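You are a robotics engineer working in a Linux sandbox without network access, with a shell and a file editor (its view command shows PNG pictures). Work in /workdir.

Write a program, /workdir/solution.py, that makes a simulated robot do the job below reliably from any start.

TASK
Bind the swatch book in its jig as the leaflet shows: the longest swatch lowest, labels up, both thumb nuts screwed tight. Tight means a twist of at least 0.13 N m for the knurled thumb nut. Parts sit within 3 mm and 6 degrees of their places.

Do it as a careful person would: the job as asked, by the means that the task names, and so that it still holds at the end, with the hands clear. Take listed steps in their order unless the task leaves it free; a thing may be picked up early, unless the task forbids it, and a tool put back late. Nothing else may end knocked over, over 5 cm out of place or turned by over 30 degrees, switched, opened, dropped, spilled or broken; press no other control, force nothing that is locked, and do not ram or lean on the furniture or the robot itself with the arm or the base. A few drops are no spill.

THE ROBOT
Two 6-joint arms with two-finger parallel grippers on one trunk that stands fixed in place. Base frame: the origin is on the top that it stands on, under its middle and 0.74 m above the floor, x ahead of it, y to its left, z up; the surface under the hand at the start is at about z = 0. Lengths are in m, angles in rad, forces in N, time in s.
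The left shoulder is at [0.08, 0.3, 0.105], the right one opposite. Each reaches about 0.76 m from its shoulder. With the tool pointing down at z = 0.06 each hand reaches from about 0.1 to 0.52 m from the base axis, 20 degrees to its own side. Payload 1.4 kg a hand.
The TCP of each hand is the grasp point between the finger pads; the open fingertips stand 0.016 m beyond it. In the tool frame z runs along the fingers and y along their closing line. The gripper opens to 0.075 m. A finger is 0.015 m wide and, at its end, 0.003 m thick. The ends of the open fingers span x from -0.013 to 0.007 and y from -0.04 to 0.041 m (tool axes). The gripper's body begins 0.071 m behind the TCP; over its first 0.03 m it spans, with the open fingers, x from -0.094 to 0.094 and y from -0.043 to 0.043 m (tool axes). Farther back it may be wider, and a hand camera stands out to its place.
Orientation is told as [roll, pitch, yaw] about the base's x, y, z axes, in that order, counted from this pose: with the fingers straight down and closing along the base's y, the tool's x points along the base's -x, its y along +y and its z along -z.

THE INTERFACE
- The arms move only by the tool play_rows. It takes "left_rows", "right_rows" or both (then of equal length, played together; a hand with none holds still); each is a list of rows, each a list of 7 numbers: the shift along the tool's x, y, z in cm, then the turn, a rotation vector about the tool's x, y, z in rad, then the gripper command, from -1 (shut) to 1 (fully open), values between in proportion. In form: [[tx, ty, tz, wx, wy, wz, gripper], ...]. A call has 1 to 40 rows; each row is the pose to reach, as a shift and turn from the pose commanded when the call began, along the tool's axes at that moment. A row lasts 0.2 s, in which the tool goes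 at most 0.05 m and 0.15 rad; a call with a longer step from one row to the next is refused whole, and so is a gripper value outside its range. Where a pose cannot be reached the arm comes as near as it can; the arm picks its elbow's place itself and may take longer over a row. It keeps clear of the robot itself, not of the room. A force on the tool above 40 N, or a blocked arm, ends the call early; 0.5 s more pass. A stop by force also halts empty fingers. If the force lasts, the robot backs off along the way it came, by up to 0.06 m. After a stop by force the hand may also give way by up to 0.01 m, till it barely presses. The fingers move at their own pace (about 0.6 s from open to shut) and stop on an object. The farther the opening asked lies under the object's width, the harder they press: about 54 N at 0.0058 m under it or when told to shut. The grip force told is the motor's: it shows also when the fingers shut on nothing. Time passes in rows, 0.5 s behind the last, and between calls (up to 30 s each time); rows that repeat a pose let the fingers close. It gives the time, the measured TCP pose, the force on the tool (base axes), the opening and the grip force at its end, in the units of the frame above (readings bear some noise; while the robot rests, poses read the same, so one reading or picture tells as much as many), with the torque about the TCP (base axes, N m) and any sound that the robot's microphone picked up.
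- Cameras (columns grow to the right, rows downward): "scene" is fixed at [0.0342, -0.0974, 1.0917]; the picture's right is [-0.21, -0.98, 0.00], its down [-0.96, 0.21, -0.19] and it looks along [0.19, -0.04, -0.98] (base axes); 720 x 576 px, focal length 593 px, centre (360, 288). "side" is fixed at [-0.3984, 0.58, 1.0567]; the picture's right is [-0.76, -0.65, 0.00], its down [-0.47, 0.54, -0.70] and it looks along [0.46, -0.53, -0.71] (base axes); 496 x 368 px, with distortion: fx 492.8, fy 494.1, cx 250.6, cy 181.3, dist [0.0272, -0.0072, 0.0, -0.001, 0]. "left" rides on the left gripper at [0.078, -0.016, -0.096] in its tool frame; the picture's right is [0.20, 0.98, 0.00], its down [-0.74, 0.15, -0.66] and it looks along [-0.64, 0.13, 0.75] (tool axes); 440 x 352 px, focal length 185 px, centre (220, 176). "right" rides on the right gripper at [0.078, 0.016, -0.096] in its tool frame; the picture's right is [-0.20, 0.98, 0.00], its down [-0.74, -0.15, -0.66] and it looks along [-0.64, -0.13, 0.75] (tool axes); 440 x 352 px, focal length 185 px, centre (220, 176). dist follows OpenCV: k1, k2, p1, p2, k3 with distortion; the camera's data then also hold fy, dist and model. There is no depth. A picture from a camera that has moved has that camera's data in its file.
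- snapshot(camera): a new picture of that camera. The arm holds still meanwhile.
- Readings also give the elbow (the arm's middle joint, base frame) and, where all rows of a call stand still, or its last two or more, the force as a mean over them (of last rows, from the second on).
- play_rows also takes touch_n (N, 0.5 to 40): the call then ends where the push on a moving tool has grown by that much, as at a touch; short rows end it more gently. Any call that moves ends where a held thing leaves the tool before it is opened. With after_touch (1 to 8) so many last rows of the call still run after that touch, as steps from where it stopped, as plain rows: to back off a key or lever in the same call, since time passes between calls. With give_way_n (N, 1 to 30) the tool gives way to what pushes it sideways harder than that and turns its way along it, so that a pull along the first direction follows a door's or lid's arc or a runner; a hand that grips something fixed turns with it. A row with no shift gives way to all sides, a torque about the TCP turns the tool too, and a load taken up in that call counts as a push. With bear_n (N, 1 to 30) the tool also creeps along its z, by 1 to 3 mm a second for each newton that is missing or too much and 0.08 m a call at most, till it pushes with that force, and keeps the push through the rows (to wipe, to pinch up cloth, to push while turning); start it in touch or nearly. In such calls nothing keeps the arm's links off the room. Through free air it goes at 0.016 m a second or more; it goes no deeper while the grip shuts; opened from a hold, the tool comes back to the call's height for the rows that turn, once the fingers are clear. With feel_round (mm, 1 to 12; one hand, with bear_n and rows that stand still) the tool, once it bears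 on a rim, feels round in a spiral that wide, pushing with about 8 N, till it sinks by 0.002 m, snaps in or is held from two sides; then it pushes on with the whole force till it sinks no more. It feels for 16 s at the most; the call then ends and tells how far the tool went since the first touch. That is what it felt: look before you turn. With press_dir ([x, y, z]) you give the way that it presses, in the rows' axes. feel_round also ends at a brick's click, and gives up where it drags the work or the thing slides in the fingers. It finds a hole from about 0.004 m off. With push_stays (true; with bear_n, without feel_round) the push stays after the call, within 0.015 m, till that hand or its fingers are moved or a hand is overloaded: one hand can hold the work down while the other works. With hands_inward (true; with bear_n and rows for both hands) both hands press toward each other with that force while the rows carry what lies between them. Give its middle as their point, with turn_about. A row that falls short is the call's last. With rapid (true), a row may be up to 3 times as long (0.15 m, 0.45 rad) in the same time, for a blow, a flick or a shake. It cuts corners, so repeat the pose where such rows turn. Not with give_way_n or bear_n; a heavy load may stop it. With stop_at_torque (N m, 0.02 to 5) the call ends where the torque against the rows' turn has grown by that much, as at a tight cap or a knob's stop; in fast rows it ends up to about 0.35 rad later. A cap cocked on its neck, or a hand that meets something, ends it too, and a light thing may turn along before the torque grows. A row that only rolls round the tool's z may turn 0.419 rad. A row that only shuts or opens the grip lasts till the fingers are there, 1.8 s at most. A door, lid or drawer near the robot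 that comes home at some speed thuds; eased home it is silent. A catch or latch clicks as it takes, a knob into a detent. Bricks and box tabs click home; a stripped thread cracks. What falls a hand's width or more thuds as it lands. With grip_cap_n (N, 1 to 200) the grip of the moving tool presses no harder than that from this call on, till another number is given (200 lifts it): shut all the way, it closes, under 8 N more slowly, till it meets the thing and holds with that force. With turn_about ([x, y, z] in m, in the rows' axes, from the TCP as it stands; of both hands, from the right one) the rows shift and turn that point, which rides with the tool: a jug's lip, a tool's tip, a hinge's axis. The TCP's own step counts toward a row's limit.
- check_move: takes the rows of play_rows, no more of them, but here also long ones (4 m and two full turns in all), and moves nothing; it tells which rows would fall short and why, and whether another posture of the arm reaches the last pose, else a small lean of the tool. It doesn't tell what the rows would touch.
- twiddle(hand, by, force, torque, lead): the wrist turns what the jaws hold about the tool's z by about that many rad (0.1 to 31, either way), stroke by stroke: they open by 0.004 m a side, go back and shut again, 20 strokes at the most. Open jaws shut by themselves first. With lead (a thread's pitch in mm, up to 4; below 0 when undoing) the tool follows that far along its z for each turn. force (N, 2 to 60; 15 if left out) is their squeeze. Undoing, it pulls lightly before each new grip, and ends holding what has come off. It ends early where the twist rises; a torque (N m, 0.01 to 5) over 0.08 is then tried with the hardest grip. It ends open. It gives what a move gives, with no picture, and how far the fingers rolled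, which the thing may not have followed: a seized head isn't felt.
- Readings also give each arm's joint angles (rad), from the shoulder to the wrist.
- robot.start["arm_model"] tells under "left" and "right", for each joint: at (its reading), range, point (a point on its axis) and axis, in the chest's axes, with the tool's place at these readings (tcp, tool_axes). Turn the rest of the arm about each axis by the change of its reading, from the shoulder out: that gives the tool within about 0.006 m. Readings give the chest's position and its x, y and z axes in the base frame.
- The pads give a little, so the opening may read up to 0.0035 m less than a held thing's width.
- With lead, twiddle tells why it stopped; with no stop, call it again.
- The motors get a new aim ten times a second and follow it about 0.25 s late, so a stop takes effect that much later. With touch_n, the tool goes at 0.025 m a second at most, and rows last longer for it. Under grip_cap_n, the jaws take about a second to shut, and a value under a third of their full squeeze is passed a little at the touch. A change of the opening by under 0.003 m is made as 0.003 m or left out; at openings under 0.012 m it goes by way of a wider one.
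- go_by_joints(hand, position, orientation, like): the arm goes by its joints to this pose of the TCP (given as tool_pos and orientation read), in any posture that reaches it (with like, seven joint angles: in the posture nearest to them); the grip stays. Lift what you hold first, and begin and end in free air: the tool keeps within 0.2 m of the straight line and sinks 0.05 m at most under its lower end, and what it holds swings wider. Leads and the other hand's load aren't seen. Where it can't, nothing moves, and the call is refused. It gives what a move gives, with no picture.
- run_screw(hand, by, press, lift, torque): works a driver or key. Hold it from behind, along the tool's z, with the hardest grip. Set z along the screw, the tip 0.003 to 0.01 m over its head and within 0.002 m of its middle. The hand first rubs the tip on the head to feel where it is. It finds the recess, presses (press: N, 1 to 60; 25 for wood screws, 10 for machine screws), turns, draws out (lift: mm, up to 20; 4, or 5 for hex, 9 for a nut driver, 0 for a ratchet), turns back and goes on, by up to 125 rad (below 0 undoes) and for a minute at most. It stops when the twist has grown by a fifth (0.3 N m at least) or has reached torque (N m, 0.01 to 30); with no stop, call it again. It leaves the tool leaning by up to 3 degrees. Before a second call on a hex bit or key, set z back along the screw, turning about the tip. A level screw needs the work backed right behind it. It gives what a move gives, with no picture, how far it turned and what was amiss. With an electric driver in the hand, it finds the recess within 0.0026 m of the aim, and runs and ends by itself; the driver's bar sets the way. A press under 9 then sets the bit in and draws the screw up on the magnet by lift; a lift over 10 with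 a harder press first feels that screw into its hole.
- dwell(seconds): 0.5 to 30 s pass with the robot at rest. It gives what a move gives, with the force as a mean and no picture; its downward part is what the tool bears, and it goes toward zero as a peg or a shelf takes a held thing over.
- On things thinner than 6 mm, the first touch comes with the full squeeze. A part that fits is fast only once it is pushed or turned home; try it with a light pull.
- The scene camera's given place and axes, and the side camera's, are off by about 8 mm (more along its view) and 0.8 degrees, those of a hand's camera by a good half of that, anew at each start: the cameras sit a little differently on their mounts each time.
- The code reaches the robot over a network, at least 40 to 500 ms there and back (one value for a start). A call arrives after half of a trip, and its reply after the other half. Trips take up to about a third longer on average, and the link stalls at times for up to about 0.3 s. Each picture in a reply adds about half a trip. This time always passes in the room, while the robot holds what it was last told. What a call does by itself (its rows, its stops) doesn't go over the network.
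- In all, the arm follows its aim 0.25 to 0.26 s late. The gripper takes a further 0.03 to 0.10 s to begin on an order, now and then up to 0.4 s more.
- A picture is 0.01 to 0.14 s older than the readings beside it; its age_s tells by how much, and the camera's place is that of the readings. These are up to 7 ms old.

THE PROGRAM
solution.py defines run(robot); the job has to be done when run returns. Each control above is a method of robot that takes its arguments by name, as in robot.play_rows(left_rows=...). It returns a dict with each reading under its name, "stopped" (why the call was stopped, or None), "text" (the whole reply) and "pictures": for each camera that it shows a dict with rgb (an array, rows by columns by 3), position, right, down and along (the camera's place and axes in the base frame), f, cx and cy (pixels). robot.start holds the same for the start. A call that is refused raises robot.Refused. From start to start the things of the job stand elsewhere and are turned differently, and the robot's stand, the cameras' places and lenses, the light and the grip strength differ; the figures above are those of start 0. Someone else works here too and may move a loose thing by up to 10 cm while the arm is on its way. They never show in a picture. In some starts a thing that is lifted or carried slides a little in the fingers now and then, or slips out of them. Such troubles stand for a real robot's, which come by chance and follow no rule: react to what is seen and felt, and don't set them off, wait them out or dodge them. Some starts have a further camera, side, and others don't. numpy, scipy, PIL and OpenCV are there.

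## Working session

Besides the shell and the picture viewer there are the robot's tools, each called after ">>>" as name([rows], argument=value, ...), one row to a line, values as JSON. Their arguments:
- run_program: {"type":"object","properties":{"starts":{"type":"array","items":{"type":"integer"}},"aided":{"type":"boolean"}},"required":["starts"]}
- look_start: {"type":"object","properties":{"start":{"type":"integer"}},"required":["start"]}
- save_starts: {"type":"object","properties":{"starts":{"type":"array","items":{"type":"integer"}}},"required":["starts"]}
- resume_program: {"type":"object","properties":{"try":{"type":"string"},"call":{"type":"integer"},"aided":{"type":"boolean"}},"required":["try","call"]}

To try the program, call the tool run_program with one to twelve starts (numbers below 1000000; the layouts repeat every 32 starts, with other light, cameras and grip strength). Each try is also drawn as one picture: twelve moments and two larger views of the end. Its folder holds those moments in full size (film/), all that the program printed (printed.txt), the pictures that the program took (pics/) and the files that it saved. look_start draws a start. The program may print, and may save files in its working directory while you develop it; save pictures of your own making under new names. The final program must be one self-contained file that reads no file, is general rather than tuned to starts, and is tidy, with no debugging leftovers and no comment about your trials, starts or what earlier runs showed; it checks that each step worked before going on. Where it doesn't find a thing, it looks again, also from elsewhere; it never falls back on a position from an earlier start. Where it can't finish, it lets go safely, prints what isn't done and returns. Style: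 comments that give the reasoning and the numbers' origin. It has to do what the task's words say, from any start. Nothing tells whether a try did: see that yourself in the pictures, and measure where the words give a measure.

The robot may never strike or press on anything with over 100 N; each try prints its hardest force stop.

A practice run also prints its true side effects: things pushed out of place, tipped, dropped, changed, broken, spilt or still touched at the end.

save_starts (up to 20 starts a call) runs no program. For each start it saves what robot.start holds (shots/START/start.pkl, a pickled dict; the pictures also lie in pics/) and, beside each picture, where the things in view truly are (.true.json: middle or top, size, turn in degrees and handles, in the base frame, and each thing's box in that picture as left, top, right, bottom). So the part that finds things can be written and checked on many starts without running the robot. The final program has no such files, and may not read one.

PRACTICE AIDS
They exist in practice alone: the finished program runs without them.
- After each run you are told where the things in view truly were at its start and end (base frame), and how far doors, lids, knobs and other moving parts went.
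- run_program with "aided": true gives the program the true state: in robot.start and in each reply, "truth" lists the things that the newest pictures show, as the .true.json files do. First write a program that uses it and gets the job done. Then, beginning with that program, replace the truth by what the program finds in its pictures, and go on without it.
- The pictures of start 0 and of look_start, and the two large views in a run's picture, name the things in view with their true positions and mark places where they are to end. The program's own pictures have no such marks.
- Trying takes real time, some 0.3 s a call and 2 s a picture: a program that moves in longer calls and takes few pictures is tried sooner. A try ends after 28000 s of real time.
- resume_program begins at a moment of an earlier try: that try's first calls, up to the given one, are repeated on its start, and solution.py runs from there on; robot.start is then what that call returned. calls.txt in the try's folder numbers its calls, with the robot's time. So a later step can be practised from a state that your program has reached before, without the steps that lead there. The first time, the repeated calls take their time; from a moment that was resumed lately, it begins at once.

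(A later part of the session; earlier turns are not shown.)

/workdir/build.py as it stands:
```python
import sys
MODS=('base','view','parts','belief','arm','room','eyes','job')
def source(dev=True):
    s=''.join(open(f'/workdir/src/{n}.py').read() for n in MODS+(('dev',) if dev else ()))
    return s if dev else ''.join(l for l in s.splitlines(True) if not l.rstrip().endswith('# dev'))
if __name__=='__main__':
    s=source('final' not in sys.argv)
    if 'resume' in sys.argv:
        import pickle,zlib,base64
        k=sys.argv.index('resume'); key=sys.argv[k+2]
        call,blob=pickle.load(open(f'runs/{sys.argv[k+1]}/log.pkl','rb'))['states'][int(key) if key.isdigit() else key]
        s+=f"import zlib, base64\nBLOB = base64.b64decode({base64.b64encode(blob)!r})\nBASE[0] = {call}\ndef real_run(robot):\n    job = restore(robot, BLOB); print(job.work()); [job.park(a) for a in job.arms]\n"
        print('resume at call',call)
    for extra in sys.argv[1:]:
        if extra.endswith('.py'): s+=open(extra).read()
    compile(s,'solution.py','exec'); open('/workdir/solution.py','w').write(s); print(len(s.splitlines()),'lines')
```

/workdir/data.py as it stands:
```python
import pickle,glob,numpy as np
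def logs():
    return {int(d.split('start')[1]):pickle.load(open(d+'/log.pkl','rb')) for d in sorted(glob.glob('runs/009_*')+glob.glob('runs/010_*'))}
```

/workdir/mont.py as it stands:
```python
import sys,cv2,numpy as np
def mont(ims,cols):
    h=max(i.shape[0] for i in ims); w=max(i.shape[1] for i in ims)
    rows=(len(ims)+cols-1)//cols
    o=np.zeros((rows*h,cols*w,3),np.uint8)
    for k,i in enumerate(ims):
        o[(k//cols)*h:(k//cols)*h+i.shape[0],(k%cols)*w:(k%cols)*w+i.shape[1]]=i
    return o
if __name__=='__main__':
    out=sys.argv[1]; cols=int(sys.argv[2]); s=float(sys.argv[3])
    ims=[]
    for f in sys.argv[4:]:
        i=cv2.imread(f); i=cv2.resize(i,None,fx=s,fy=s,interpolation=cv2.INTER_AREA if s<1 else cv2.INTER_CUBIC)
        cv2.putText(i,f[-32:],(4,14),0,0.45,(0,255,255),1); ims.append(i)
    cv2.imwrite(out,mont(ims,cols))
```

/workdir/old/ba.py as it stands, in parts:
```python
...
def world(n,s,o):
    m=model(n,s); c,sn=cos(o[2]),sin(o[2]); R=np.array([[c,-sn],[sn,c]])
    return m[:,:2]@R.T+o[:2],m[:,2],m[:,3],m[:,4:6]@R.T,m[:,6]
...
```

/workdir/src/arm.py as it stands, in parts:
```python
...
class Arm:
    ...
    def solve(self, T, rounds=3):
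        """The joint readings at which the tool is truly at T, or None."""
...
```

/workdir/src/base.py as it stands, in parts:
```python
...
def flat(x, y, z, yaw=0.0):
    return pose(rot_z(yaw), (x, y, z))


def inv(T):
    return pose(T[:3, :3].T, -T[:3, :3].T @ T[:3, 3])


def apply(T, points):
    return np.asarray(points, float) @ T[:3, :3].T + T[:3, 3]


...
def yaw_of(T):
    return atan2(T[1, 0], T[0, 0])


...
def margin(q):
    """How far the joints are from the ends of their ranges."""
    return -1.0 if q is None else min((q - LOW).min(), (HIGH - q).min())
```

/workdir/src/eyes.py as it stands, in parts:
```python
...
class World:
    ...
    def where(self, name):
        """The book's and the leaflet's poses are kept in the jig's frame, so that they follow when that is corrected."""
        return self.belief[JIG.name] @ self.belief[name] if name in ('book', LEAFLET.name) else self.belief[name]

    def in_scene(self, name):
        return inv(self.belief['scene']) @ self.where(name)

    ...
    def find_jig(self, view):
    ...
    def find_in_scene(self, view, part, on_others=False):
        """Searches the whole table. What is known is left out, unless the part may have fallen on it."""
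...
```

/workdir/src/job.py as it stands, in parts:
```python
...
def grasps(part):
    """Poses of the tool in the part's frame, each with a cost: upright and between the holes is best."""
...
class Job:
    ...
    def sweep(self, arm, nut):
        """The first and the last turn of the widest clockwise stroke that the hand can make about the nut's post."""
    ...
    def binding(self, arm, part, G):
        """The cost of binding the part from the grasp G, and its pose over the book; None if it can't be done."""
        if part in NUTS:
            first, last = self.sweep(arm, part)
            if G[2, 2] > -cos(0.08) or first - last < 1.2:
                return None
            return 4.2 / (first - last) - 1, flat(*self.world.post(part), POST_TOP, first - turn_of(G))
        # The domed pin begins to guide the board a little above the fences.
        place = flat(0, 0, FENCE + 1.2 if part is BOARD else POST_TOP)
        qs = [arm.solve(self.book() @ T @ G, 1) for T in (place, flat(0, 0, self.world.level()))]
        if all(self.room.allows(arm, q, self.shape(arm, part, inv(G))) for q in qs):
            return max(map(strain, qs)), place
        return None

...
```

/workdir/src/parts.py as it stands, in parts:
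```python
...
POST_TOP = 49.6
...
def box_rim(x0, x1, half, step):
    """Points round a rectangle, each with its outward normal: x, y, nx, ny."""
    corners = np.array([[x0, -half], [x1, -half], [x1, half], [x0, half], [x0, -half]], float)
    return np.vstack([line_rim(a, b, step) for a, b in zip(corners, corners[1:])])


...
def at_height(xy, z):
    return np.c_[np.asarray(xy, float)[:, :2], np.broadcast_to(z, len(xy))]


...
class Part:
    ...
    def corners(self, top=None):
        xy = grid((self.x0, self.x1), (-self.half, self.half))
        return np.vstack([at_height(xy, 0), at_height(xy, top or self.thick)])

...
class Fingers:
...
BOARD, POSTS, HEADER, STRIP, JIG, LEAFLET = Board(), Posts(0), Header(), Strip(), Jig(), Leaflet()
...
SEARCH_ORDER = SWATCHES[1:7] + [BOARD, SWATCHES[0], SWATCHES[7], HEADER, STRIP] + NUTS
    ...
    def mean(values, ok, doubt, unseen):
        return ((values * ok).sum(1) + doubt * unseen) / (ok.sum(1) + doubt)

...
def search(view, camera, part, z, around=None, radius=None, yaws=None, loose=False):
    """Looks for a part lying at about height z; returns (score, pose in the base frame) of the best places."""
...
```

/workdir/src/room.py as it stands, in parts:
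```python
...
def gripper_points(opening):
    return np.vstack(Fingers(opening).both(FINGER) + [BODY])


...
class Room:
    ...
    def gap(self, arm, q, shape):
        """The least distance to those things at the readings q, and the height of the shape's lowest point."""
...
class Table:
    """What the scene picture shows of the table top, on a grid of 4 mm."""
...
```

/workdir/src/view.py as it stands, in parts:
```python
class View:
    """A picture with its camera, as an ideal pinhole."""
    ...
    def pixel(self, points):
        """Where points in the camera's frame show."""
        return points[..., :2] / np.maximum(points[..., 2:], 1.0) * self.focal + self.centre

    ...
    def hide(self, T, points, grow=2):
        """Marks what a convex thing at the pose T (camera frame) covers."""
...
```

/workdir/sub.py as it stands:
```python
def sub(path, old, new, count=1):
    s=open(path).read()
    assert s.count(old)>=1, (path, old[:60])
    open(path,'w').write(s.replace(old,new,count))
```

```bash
        self.world.lying.append(part)
        self.fallen = None
        if spot[2, 3] == 0:
            self.world.strays.remove(part)

    # ------------------------------------------------------------------------------------------ onto the posts
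    def look_at_book(self, arm, T):
        """A held part hides the posts. So the empty hand measures them from the pose in which it will bring the part."""
        arm.go(arm.sunk(self.reach(arm, self.book() @ T), -8), 0.6)
        self.rehearsed = arm, T
        return arm.view()

    def look_from_above(self, arm, T):
        self.travel(arm, self.reach(arm, self.book() @ T))
        arm.open(75)
        return arm.view()

    def rehearse(self, arm, T):
        if self.rehearsed[0] is not arm or np.abs(difference(T, self.rehearsed[1]) / sigmas(8, 8, 0.05, 0.1)).max() > 1:
            self.world.see_book(arm, self.look_from_above(arm, T))
            self.world.see_book(arm, self.look_at_book(arm, T))

    def over_book(self, arm, place, gap):
        def look():
            self.world.see_book(arm, self.look_at_held(arm))

        self.approach(arm, lambda: self.book() @ place, lambda: self.belief['held'], arm.held.guides, (gap,), look, 0.35)

    def in_book(self, arm):
        """The held part's pose in the book's frame."""
        return inv(self.book()) @ arm.tool() @ self.belief['held']

    def enter(self, arm, place):
        """Gets the held part over the posts' tips, or the board into the jig. Where it lands on top, it tries beside."""
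        def depth():
            return place[2, 3] - apply(self.in_book(arm), arm.held.guides)[:, 2].max()

        gap = 8 if arm.held is BOARD else 6.5
        self.travel(arm, self.reach(arm, self.book() @ place @ inv(self.belief['held'])))
        for x, y in PECKS:
            self.over_book(arm, flat(x, y, 0) @ place, gap)
            # Pressed on the tips, pads and joints give so that a part reads up to 2.5 mm too deep.
            for push in (7, 10):
                self.sink(arm, self.book() @ place, self.belief['held'], push)
                if depth() > 4.2:
                    break
            note('  enter', x, y, 'depth', depth(), 'at', difference(self.in_book(arm), place) * [1, 1, 1, 100, 100, 100], 'F', arm.reply[arm.name + '_ft_force'])  # dev
            self.look_at_held(arm)
            if depth() > 4:
                return
            note('MISS', arm.held.name, x, y, depth(), level=0)  # dev
            self.sink(arm, self.book() @ place, self.belief['held'], -gap)
        raise Trouble(f'the {arm.held.name} does not go in')

    def put_in(self, arm, place):
        part = arm.held
        self.enter(arm, place)
        # The fingertips reach below the part, so it drops the last 2 or 3 mm.
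        held = self.belief['held']
        end = self.world.level() + max(-apply(inv(held), FINGER)[:, 2].min(), 0) + 1
        self.straight(arm, self.book() @ flat(0, 0, end) @ inv(held), 0.4)
        note('PUT', part.name, difference(self.in_book(arm), flat(0, 0, end)) * [1, 1, 1, 100, 100, 100], level=0)  # dev
        self.let_go(arm)
        self.straight(arm, raised(arm.tool(), 12), 0.5)
        if not self.accept(arm, self.look_at_book(arm, place @ inv(held)), part):
            raise Trouble(f'the {part.name} is not to be seen in its place')

    def accept(self, arm, view, part):
        """Counts the part as bound if the hand sees it in its place."""
        if self.world.see_in_place(arm, view, part, POST_TOP - LEAD_IN if part in NUTS else self.world.level()) is None:
            return False
        self.world.bound.append(part)
        self.fallen = None
        # Each part that goes on may shift the board within the jig's play.
        self.belief.restart('book', BOOK_IN_JIG, sigmas(0.6, 0.1, 0.0005, 0.004))
        self.world.see_book(arm, view)
        return True

    # ------------------------------------------------------------------------------------------ the nuts
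    def swing(self, arm, nut, T, back=False, pitch=0.0):
        """Readings that take the tool from T round the nut's post to the end of its stroke, or back to its start."""
        first, last = self.sweep(arm, nut)
        axis, middle = self.book() @ flat(*self.world.post(nut), 0), (first + last) / 2
        angle = (first if back else last) - middle - wrap(turn_of(inv(axis) @ T) - middle)
        return np.array([self.reach(arm, axis @ flat(0, 0, pitch * turn / (2 * pi), turn) @ inv(axis) @ T)
                         for turn in np.linspace(0, angle, int(abs(angle) / 0.1) + 4)])

    def stroke(self, arm, nut):
        """Turns the gripped nut through one stroke, bearing on it by 4 mm; tells the mean twist at three halts.

        The tool lies 44 mm beside the wrist's axis, so all six joints take part."""
        path, twists = self.swing(arm, nut, raised(arm.tool(), -4), pitch=PITCH), []
        for rows in np.array_split(np.arange(len(path) - 1), 3):
            arm.follow(path[rows[0]:rows[-1] + 2])
            twists.append(arm.reply[arm.name + '_wrist_torque'][2])
        note('  stroke', twists, arm.opening, arm.reply[arm.name + '_grasp_force'], (inv(self.book() @ flat(*self.world.post(nut), 0)) @ arm.tool() @ inv(UPRIGHT))[:3, 3])  # dev
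        return np.mean(twists)

    def start_nut(self, arm, place):
        """Sets the nut on its post. Its bore is too shallow to feel, but after one stroke it has sunk by 2.7 mm."""
        nut = arm.held
        self.travel(arm, self.reach(arm, self.book() @ place @ inv(self.belief['held'])))
        for x, y in PECKS:
            self.over_book(arm, flat(x, y, 0) @ place, 6.5)
            self.sink(arm, self.book() @ place, self.belief['held'], 5)
            note('  set', difference(self.in_book(arm), place) * [1, 1, 1, 100, 100, 100])  # dev
            arm.shut(LIGHT_GRIP)
            self.free_twist = self.stroke(arm, nut)
            self.world.see_book(arm, self.look_at_held(arm))
            off = self.in_book(arm)[:3, 3] - place[:3, 3]
            note('PUT' if off[2] < -1.3 else 'MISS', nut.name, x, y, off, level=0)  # dev
            if off[2] < -1.3 and hypot(*off[:2]) < 3:
                self.let_go(arm)
                self.world.bound.append(nut)
                self.fallen = None
                return
            # Turned back first, it comes off even if the thread has taken after all.
            arm.follow(self.swing(arm, nut, arm.tool(), True, PITCH))
            arm.shut(CARRY_GRIP)
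            self.sink(arm, self.book() @ place, self.belief['held'], -6.5)
        raise Trouble(f'the {nut.name} does not go on its post')

    def tighten(self, nut):
        """Runs the nut down stroke by stroke, and turns on till the fingers slip on it at the twist that is wanted."""
        world, level = self.world, self.world.level()
        arm = max(self.arms, key=lambda arm: -np.diff(self.sweep(arm, nut))[0] - 1.5 * bool(arm.parked))

        def grip_pose(end):
            # The pads are taller than the nut's whole travel, so one height serves all the way down.
            return self.book() @ flat(*world.post(nut), level + 0.5, self.sweep(arm, nut)[end]) @ UPRIGHT

        if np.abs(difference(arm.tool(), grip_pose(1)) / sigmas(8, 10, 0.2, 0.4)).max() > 1:
            world.see_book(arm, self.look_from_above(arm, inv(self.book()) @ grip_pose(1)))
            arm.open(opening_for(nut) + 3)
            self.straight(arm, grip_pose(1), 0.5)
        height, firm = (POST_TOP - LEAD_IN + level) / 2, 0
        for strokes in range(40):
            arm.follow(self.swing(arm, nut, grip_pose(1), back=True))
            view = arm.view()
            height = world.see_in_place(arm, view, nut, np.clip(height, level, POST_TOP - LEAD_IN))
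            if height is None:
                world.bound.remove(nut)
                self.fallen = nut
                raise Trouble(f'the {nut.name} is not on its post')
            world.see_book(arm, view)
            for _ in range(3):
                if np.abs(difference(arm.tool(), grip_pose(0))[:3]).max() > 1.5:
                    arm.go(self.reach(arm, grip_pose(0)), 0.6)
            # The camera tells the nut's height to about 1.5 mm.
            down = height < level + 1.5
            arm.shut(min(FIRM_GRIP + 3 * max(firm - 6, 0), 54) if down else LIGHT_GRIP if strokes < 12 else CARRY_GRIP)
            firm += down
            twist = self.stroke(arm, nut) - self.free_twist if holds(arm, nut) else 0
            note('TURN', nut.name, 'height', height - level, 'twist', twist, level=0)  # dev
            arm.go(arm.q, 1.0, True)
            arm.open(opening_for(nut) + 3)
            # The reading scatters by 0.04 N m.
            if down and twist > TIGHT + 0.04:
                self.tight.append(nut)
                return
        raise Trouble(f'the {nut.name} does not get tight')

    # ------------------------------------------------------------------------------------------ the steps
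    def advance(self, wanted):
        """One pick and place towards binding a part: it goes into the book or nearer, or something goes aside."""
        world, self.sweeps = self.world, {}
        if wanted in world.bound:
            return self.tighten(wanted)
        if wanted is self.fallen and self.rehearsed[0]:
            # What has left the hand over the book may have come to its place all the same.
            self.fallen, (arm, T) = None, self.rehearsed
            if self.accept(arm, self.look_from_above(arm, T), wanted):
                return None
        if wanted not in world.lying:
            self.survey(wanted)
        part = world.lies_on(wanted) or world.lies_on(JIG) or wanted
        options = self.pickings(part)
        if options and options[0][4]:
            part = options[0][4]
            options = self.pickings(part)
        if not options:
            world.lose(part)
            raise Trouble(f'the {part.name} is out of reach')
        _, arm, G, direct, _ = options[0]
        if part is not wanted or not direct:
            return self.put_aside(part, options)
        note('PICK', part.name, arm.name, 'cost', options[0][0], 'G', G[0, 3], np.degrees(asin(-G[0, 2])), 'flip', G[0, 0] > 0, level=0)  # dev
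        place = self.binding(arm, part, G)[1]
        if part in NUTS:
            # Looks from both ends of the stroke teach the wrist's errors, which would make the hand wobble.
            self.rehearse(arm, flat(*place[:3, 3], self.sweep(arm, part)[1]) @ UPRIGHT)
            self.sweeps = {}
            place = flat(*place[:3, 3], self.sweep(arm, part)[0] - turn_of(G))
        self.rehearse(arm, place @ G)
        self.pick(arm, part, G)
        return (self.start_nut if part in NUTS else self.put_in)(arm, place)

    def put_aside(self, part, options):
        self.survey(part)
        for _, arm, G, _, _ in options[:8]:
            if (spot := self.free_spot(arm, part, G)) is not None:
                note('PICK', part.name, arm.name, 'cost', options[0][0], 'G', G[0, 3], np.degrees(asin(-G[0, 2])), 'flip', G[0, 0] > 0, 'spot', np.r_[spot[:2, 3], yaw_of(spot)], level=0)  # dev
                self.pick(arm, part, G)
                self.lay_down(arm, spot)
                self.failed.clear()
                return
        raise Trouble(f'there is no room to lay down the {part.name}')

    def empty_hands(self):
        """After a trouble, a part that is still held and not yet on the posts goes back to where it came from."""
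        for arm in self.arms:
            with suppress(Trouble):
                if arm.held:
                    arm.shut(CARRY_GRIP)
                    x, y, z = self.in_book(arm)[:3, 3] - [*(self.world.post(arm.held) if arm.held in NUTS else (0, 0)), 0]
                    if holds(arm, arm.held) and (hypot(x, y) > 5 or z > (FENCE if arm.held is BOARD else POST_TOP)):
                        self.lay_down(arm, self.origin)
            with suppress(Trouble):
                if arm.held:
                    self.let_go(arm)
                elif arm.grip < -0.9:
                    arm.open(arm.opening + 15)

    def prepare(self):
        for arm in self.arms:
            arm.anchor()
        for arm in self.arms:
            self.park(arm)
            arm.find_fingers()

    def done(self, part):
        return part in (self.tight if part in NUTS else self.world.bound)

    def work(self):
        """Does the steps in the leaflet's order; returns the last trouble if one can't be done."""
        for part in [BOARD] + STACK + NUTS:
            if not self.done(part): checkpoint(self, part)  # dev
            troubles = []
            for _ in range(14):
                if self.done(part) or len(troubles) == 8:
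                    break
                try:
                    self.advance(part)
                except Trouble as trouble:
                    note('TROUBLE', trouble, level=0)  # dev
                    troubles.append(trouble)
                    self.empty_hands()
                    checkpoint(self, f't{len(CALLS)}')  # dev
            if not self.done(part):
                return troubles[-1] if troubles else f'the {part.name} cannot be brought to the book'
            self.failed.clear()
        return None


def run(robot):
    job = Job(robot)
    with suppress(Trouble):
        job.prepare()
    trouble = job.work()
    for arm in job.arms:
        with suppress(Trouble):
            job.park(arm)
    if trouble:
        left = ', '.join(part.name for part in [BOARD] + STACK + NUTS if not job.done(part))
        print(f'Not finished, because {trouble}. Still to be bound or tightened: {left}.')
    else:
        print('The book is bound, and both thumb nuts are tight.')
E
python - <<'E'
from sub import sub
sub('/workdir/src/arm.py','''    def play(self, aims''','''    def unsure(self):
        """Three standard deviations of the wrist's zeros: a pose planned now may need that much more range."""
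        return 3 * np.sqrt(np.diag(self.belief.P)[self.belief.place[self.errors][9:11]].max())

    def play(self, aims''')
D='/workdir/src/dev.py'
sub(D,"    if isinstance(x, Arm): return","    if isinstance(x, Table): return ('#table', x.__dict__)\n    if isinstance(x, Arm): return")
sub(D,"'pictures', 'truth')}","'pictures', 'truth', 'sweeps')}")
sub(D,"    if isinstance(x, tuple) and len(x) == 2 and isinstance(x[0], str) and x[0][0] == '#':","    if isinstance(x, tuple) and len(x) == 2 and isinstance(x[0], str) and x[0] == '#table':\n        t = Table.__new__(Table); t.__dict__.update(x[1]); return t\n    if isinstance(x, tuple) and len(x) == 2 and isinstance(x[0], str) and x[0][0] == '#':")
sub(D,"    if 'book' not in job.belief.mean: job.belief.restart('book', BOOK_IN_JIG, sigmas(0.6, 0.1, 0.0005, 0.004))\n","")
sub(D,"pickle.dumps([pack(o.__dict__, job) for o in (job, job.belief, job.world, *job.arms)]))","zlib.compress(pickle.dumps([pack(o.__dict__, job) for o in (job, job.belief, job.world, *job.arms)])))")
sub(D,"state = pickle.loads(blob)","state = pickle.loads(zlib.decompress(blob))")
sub(D,"import pickle, time, traceback","import pickle, time, traceback, zlib")
sub(D,"real_run = run\n","real_run = run\n")
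B='/workdir/build.py'
sub(B,"BLOB = zlib.decompress(base64.b64decode({base64.b64encode(zlib.compress(blob))!r}))","BLOB = base64.b64decode({base64.b64encode(blob)!r})")
sub(B,"    restore(robot, BLOB).work()\\n","    job = restore(robot, BLOB); print(job.work()); [job.park(a) for a in job.arms]\\n")
s=open('/workdir/t_plan.py').read()
s=s.replace("cl=bare_table(v,J.belief['scene']);","J.table=Table(v,J.belief['scene']); cl=lambda P:J.table.at(J.table.distance,P);").replace("J.free_spot(a,p,G,cl)","J.free_spot(a,p,G)").replace("        if p is BOARD: J.belief.restart(BOARD.name,J.book(),sigmas(1,1,.01,.01))\n","")
s=s.replace("            out.append(t)","            if p in NUTS: t+=' sw '+' '.join(f'{-np.diff(J.sweep(a,p))[0]:.1f}' for a in J.arms)\n            out.append(t)")
open('/workdir/t_plan.py','w').write(s)
E
python build.py; python t_plan.py 2>&1 | cut -c1-420
```

```text
1877 lines
Still running in the background as job /tmp/bash_jobs.1000/b3548d4aa72f (pid 4817).
```

```bash
cat /tmp/bash_jobs.1000/b3548d4aa72f/stdout /tmp/bash_jobs.1000/b3548d4aa72f/stderr
```

```text
1877 lines
32 [ 320. -120.] bac l-10 0.9, bla r-0 0.0, blu r-0 0.0, gre l-20 2.1, red r-0 0.0, ora r-20 1.5, yel r-0 0.0, pin r-0 0.0, whi r-0 0.6, hea r-0 0.0, bin r-0 0.0, fir r-20 3.5 RELAY sw -0.0 4.1, sec r-10 3.1 RELAY sw -0.0 4.1 37s
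33 [300. -46.] bac l-0 0.0, bla r-0 0.0, blu l-10 0.2, gre l-10 0.2, red r-0 0.0, ora l-0 3.0 RELAY, yel r-0 0.0, pin r-0 0.0, whi r-10 0.9, hea r-0 0.0, bin r-0 0.0, fir r-0 0.0 sw 1.2 4.1, sec r-0 0.0 sw 0.5 4.1 35s
34 [287. 208.] bac l-0 0.0, bla l-0 0.0, blu l-0 0.0, gre l-0 0.0, red l-0 0.0, ora l-0 0.0, yel r-0 3.0 RELAY, pin l20 3.5 RELAY, whi r-0f 3.0 RELAY, hea l-0 0.0, bin l-0 0.0, fir r-0 3.0 RELAY sw 4.2 -0.0, sec l-0 0.0 sw 4.1 -0.0 50s
35 [315. 211.] bac l-0 0.0, bla l-0 0.0 ON, blu l-0 0.0, gre l-0 0.0, red l-0 0.0, ora l-0 0.0, yel l-10 0.7, pin l10 0.5, whi l-10f 4.8 RELAY, hea l-0 0.0, bin l-0 0.1, fir r-0f 3.0 RELAY sw 4.1 -0.0, sec r-0f 3.0 RELAY sw 4.1 -0.0 49s
36 [290.   9.] bac l-0 0.0, bla r-10 0.2, blu l-0 0.1, gre l-0 0.1, red l-0 0.1, ora l-0 0.1, yel r-10 0.2, pin l-0 0.1, whi r20f 4.2 RELAY, hea r-10 0.2, bin r-10 0.2, fir r-0 0.0 sw 4.1 4.1, sec r-0 1.9 sw 4.1 1.5 38s
37 [287.  -8.] bac r-20 1.0, bla r-0 0.1, blu l-10 0.2, gre l-10 0.2, red r-0 0.1, ora l20 3.5 RELAY, yel r-0 0.1, pin r-0 0.1, whi r10f 3.1 RELAY, hea r-0 0.1, bin r-0 0.1, fir r-10 3.1 RELAY sw 4.1 4.1, sec r-0 0.0 sw 1.7 4.1 51s
42 [312. 104.] bac l-0 0.0 ON, bla r-20 1.1 ON, blu l-0 0.0 ON, gre l-0 0.0 ON, red l-0 0.0 ON, ora l-0 0.0 ON, yel r-0 3.0 ON RELAY, pin l-0 0.0 ON, whi l-0 2.9 ON RELAY, hea l-10 0.2, bin r-20 1.1, fir r-0 3.0 RELAY sw 4.1 -0.0, sec r-0 3.0 RELAY sw 4.0 -0.0 54s
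43 [295.  -9.] bac l-0 0.0 ON, bla r-0 0.2 ON, blu l-10 0.2 ON, gre l-10 0.2 ON, red r-0 0.2 ON, ora l-0 0.3 ON, yel r-0 0.2 ON, pin r-0 0.2 ON, whi l-0f 3.0 ON RELAY, hea r-0 0.2, bin r-0 0.2, fir r-0 0.0 sw 4.1 4.0, sec r-0 0.0 sw 1.4 4.1 45s
46 [ 380. -136.] bac r-0 0.0, bla r-10 0.2, blu r-10 0.2, gre r-10 0.2, red r-10 0.2, ora r-10 0.2, yel r-20 1.0, pin r-10 0.2, whi r10f 4.0 RELAY, hea r-10 0.4, bin UNREACH, fir r-42 5.1 RELAY sw -0.0 4.1, sec r-0f 0.1 sw -0.0 4.0 46s
47 [298. 197.] bac l10 0.5, bla l-10 0.2, blu l-0 0.0, gre l-0 0.0, red l-0 0.0, ora l-0 0.0, yel l-30 2.6, pin l-0 0.0, whi l-0 0.0, hea l-0 0.0, bin l-10 0.2, fir r35f 5.1 RELAY sw 4.1 -0.0, sec r-0 3.0 RELAY sw 4.1 -0.0 46s
48 [295. -87.] bac l-0 0.2, bla r-0 0.0, blu r-10 0.3, gre l-10 0.9, red r-0 0.0, ora l-10 0.9, yel r-0 0.0, pin r-0 0.0, whi r-0 1.5, hea r-0 0.0, bin r-0 0.0, fir r-10 3.1 RELAY sw 0.5 4.1, sec MISSING 36s
50 [ 314. -205.] bac r-20 1.0 ON, bla r-0 0.0 ON, blu r-0 0.0 ON, gre r-10 0.2 ON, red r-0 0.0 ON, ora r-0 0.0 ON, yel r-0 0.0 ON, pin r-0 0.0 ON, whi r-0 1.5 ON RELAY, hea r-0 0.0, bin r-0 0.0, fir r-0 -0.0 sw -0.0 4.2, sec r-0 0.0 sw -0.0 4.1 18s
55 [302.  -6.] bac l-0 0.0, bla r-10 0.2, blu l-10 0.2, gre l-10 0.2, red r-10 0.2, ora l-10 0.2, yel r-10 0.2, pin l-10 0.2, whi r-0f 4.2 RELAY, hea MISSING, bin r-10 0.2, fir r26 4.1 RELAY sw 4.0 4.1, sec r-0 1.5 sw 1.3 1.7 22s
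58 [292.  12.] bac l-0 0.0 ON, bla r-10 0.2 ON, blu l-0 0.1 ON, gre l-0 0.1 ON, red l-0 0.1 ON, ora l-0 0.1 ON, yel r-0 0.3 ON, pin l-0 0.1 ON, whi r-20f 4.8 ON RELAY, hea r-10 0.2, bin r-10 0.2, fir r-0 0.0 sw 4.1 4.1, sec r-0 2.1 sw 4.1 1.4 21s
59 [298. 207.] bac l-0 0.0, bla l-0 0.0, blu l-0 0.0, gre l-0 0.0, red l-0 0.0, ora l-0 0.0, yel r-0 3.0 RELAY, pin l-0 0.0, whi l-10 0.7, hea l-0 0.0, bin l-0 0.0, fir r-0 3.0 RELAY sw 4.2 -0.0, sec r-10 3.1 RELAY sw 4.1 -0.0 20s
62 [313.  10.] bac l-0 0.0 ON, bla r-10 0.2 ON, blu l-10 0.2 ON, gre l-10 0.2 ON, red l-10 0.2 ON, ora l-10 0.2 ON, yel r-10 0.2 ON, pin l-10 0.2 ON, whi r-10 3.2 ON RELAY, hea r-10 0.2, bin r-10 0.2, fir r-0 0.0 sw 4.1 4.1, sec r-0 3.0 RELAY sw 1.3 1.0 22s
```

```bash
cd /workdir; python - <<'E'
from sub import sub
J='src/job.py'
sub(J,"first - last < 1.2:","first - last < 0.7:")
sub(J,"return 4.2 / (first - last) - 1, flat","return 0.4 * (4.2 - first + last), flat")
sub(J,"for strokes in range(40):","for turned in np.arange(0, 90, max(-np.diff(self.sweep(arm, nut))[0], 0.5)):")
sub(J,"LIGHT_GRIP if strokes < 12 else","LIGHT_GRIP if turned < 45 else")
sub(J,"            firm += down\n","            firm += down * -np.diff(self.sweep(arm, nut))[0] / 4\n")
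E
python build.py; cat > t_one.py <<'E'
from data import *
import sys,time,build,os
exec(build.source())
np.set_printoptions(precision=2,suppress=True,linewidth=200)
L=logs()
class R:
    Refused=Exception
    def __init__(s,start): s.start=start
def setup(s):
    e=L[s]['log'][0]; J=Job(R(e['read'])); w=J.world; v=View(e['pic'],[])
    w.find_jig(v)
    for p in SEARCH_ORDER: w.find_in_scene(v,p)
    J.table=Table(v,J.belief['scene']); return J,v
if __name__=='__main__':
    J,v=setup(46); T=J.belief[STRIP.name]; print(T[:3,3],yaw_of(T), (J.world.where('leaflet'))[:3,3],yaw_of(J.world.where('leaflet')))
    arm=J.arms[1]
    for G,c in grasps(STRIP):
        q=arm.solve(T@G,1); print(np.degrees(asin(-G[0,2])).round(),G[0,0]>0,q,round(margin(q),2), q is not None and J.room.gap(arm,q,gripper_points(33))[0].round())
    cv2.imwrite('v/a.png',v.rgb[...,::-1])
E
python t_one.py
```

```text
1877 lines
[ 80.09 214.42  12.  ] -0.0008513432048339572 [520.95  -1.83  18.3 ] 0.8014407381051019
-0.0 False None -1.0 False
-10.0 False None -1.0 False
10.0 False None -1.0 False
-20.0 False None -1.0 False
20.0 False None -1.0 False
-30.0 False None -1.0 False
30.0 False None -1.0 False
-42.0 False None -1.0 False
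-0.0 True None -1.0 False
10.0 True None -1.0 False
-10.0 True None -1.0 False
20.0 True None -1.0 False
-20.0 True None -1.0 False
30.0 True None -1.0 False
-30.0 True None -1.0 False
42.0 True None -1.0 False[ WARN:0@15.640] global loadsave.cpp:1063 imwrite_ Unsupported depth image for selected encoder is fallbacked to CV_8U.
```

```bash
cd /workdir; cat > t_strip.py <<'E'
from t_one import *
from mont import mont
ims=[]
for s in L:
    e=L[s]['log'][0]; J=Job(R(e['read'])); w=J.world; v=View(e['pic'],[]); w.find_jig(v)
    for p in SEARCH_ORDER[:10]: w.find_in_scene(v,p)
    v.hide(w.in_scene(LEAFLET.name), LEAFLET.corners())
    for o in w.lying: v.hide(w.in_scene(o.name), o.corners(POST_TOP if o is BOARD else None), 1)
    f=search(v,J.belief['scene'],STRIP,12); H=J.belief.mean.get(HEADER.name)
    print(s,[(round(a,2),T[:2,3].round().tolist(),round(float(np.linalg.norm(T[:2,3]-H[:2,3])))if H is not None else -1) for a,T in f[:4]],flush=True)
    if s in (46,48,62):
        im=v.rgb[...,::-1].astype(np.uint8).copy()
        for k,(a,T) in enumerate(f[:3]): cv2.polylines(im,[v.pixel(apply(inv(J.belief['scene'])@T,at_height(STRIP.rim,4))).astype(np.int32)],True,(0,0,255) if k==0 else (0,255,0),1)
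        for y in (-300,300): cv2.polylines(im,[v.pixel(apply(inv(J.belief['scene'])@flat(60,y,0),at_height(box_rim(-45,45,105,4),3))).astype(np.int32)],True,(255,0,255),1)
        ims.append(im[60:520])
cv2.imwrite('v/a.png',mont(ims,2))
E
python t_strip.py
```

```text
32 [(np.float64(0.74), [388.0, -360.0], 81), (np.float64(0.67), [532.0, 337.0], 634), (np.float64(0.66), [101.0, 294.0], 639), (np.float64(0.66), [50.0, -368.0], 345)]
33 [(np.float64(0.81), [409.0, -248.0], 80), (np.float64(0.7), [55.0, -205.0], 379), (np.float64(0.69), [85.0, -362.0], 397), (np.float64(0.68), [22.0, 552.0], 832)]
34 [(np.float64(0.82), [341.0, -5.0], 80), (np.float64(0.71), [47.0, 219.0], 341), (np.float64(0.69), [-3.0, 51.0], 359), (np.float64(0.68), [42.0, -193.0], 411)]
35 [(np.float64(0.83), [360.0, -13.0], 80), (np.float64(0.72), [39.0, 332.0], 463), (np.float64(0.69), [102.0, 377.0], 447), (np.float64(0.69), [531.0, 716.0], 676)]
36 [(np.float64(0.84), [377.0, -188.0], 78), (np.float64(0.73), [25.0, 6.0], 372), (np.float64(0.73), [25.0, 5.0], 372), (np.float64(0.73), [76.0, -344.0], 383)]
37 [(np.float64(0.81), [383.0, -219.0], 80), (np.float64(0.75), [-2.0, -479.0], 515), (np.float64(0.73), [13.0, 456.0], 702), (np.float64(0.71), [49.0, 203.0], 479)]
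42 [(np.float64(0.82), [424.0, -111.0], 79), (np.float64(0.73), [52.0, 518.0], 661), (np.float64(0.68), [535.0, 605.0], 648), (np.float64(0.68), [537.0, 561.0], 605)]
43 [(np.float64(0.8), [394.0, -219.0], 80), (np.float64(0.74), [-10.0, -593.0], 608), (np.float64(0.72), [51.0, 200.0], 483), (np.float64(0.69), [510.0, 463.0], 613)]
46 [(np.float64(0.72), [81.0, 214.0], 624), (np.float64(0.72), [77.0, -205.0], 471), (np.float64(0.66), [53.0, -317.0], 509), (np.float64(0.66), [55.0, 371.0], 755)]
47 [(np.float64(0.79), [389.0, -16.0], 80), (np.float64(0.71), [56.0, 211.0], 372), (np.float64(0.7), [-14.0, 44.0], 411), (np.float64(0.7), [-2.0, 44.0], 400)]
48 [(np.float64(0.72), [364.0, -479.0], 285), (np.float64(0.7), [56.0, 218.0], 533), (np.float64(0.69), [356.0, -476.0], 283), (np.float64(0.69), [372.0, -272.0], 79)]
50 [(np.float64(0.81), [426.0, -430.0], 80), (np.float64(0.72), [36.0, -319.0], 375), (np.float64(0.71), [68.0, 195.0], 645), (np.float64(0.69), [22.0, 282.0], 743)]
55 [(np.float64(0.79), [398.0, -217.0], -1), (np.float64(0.7), [81.0, -369.0], -1), (np.float64(0.7), [24.0, 586.0], -1), (np.float64(0.68), [62.0, 201.0], -1)]
58 [(np.float64(0.8), [422.0, -221.0], 80), (np.float64(0.7), [55.0, 528.0], 757), (np.float64(0.69), [49.0, -200.0], 360), (np.float64(0.66), [45.0, 518.0], 753)]
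59 [(np.float64(0.82), [320.0, -19.0], 80), (np.float64(0.71), [514.0, 711.0], 678), (np.float64(0.71), [514.0, 707.0], 675), (np.float64(0.7), [515.0, 649.0], 619)]
62 [(np.float64(0.74), [-11.0, -533.0], 580), (np.float64(0.73), [415.0, -204.0], 79), (np.float64(0.7), [697.0, -354.0], 372), (np.float64(0.7), [692.0, -347.0], 364)]
```

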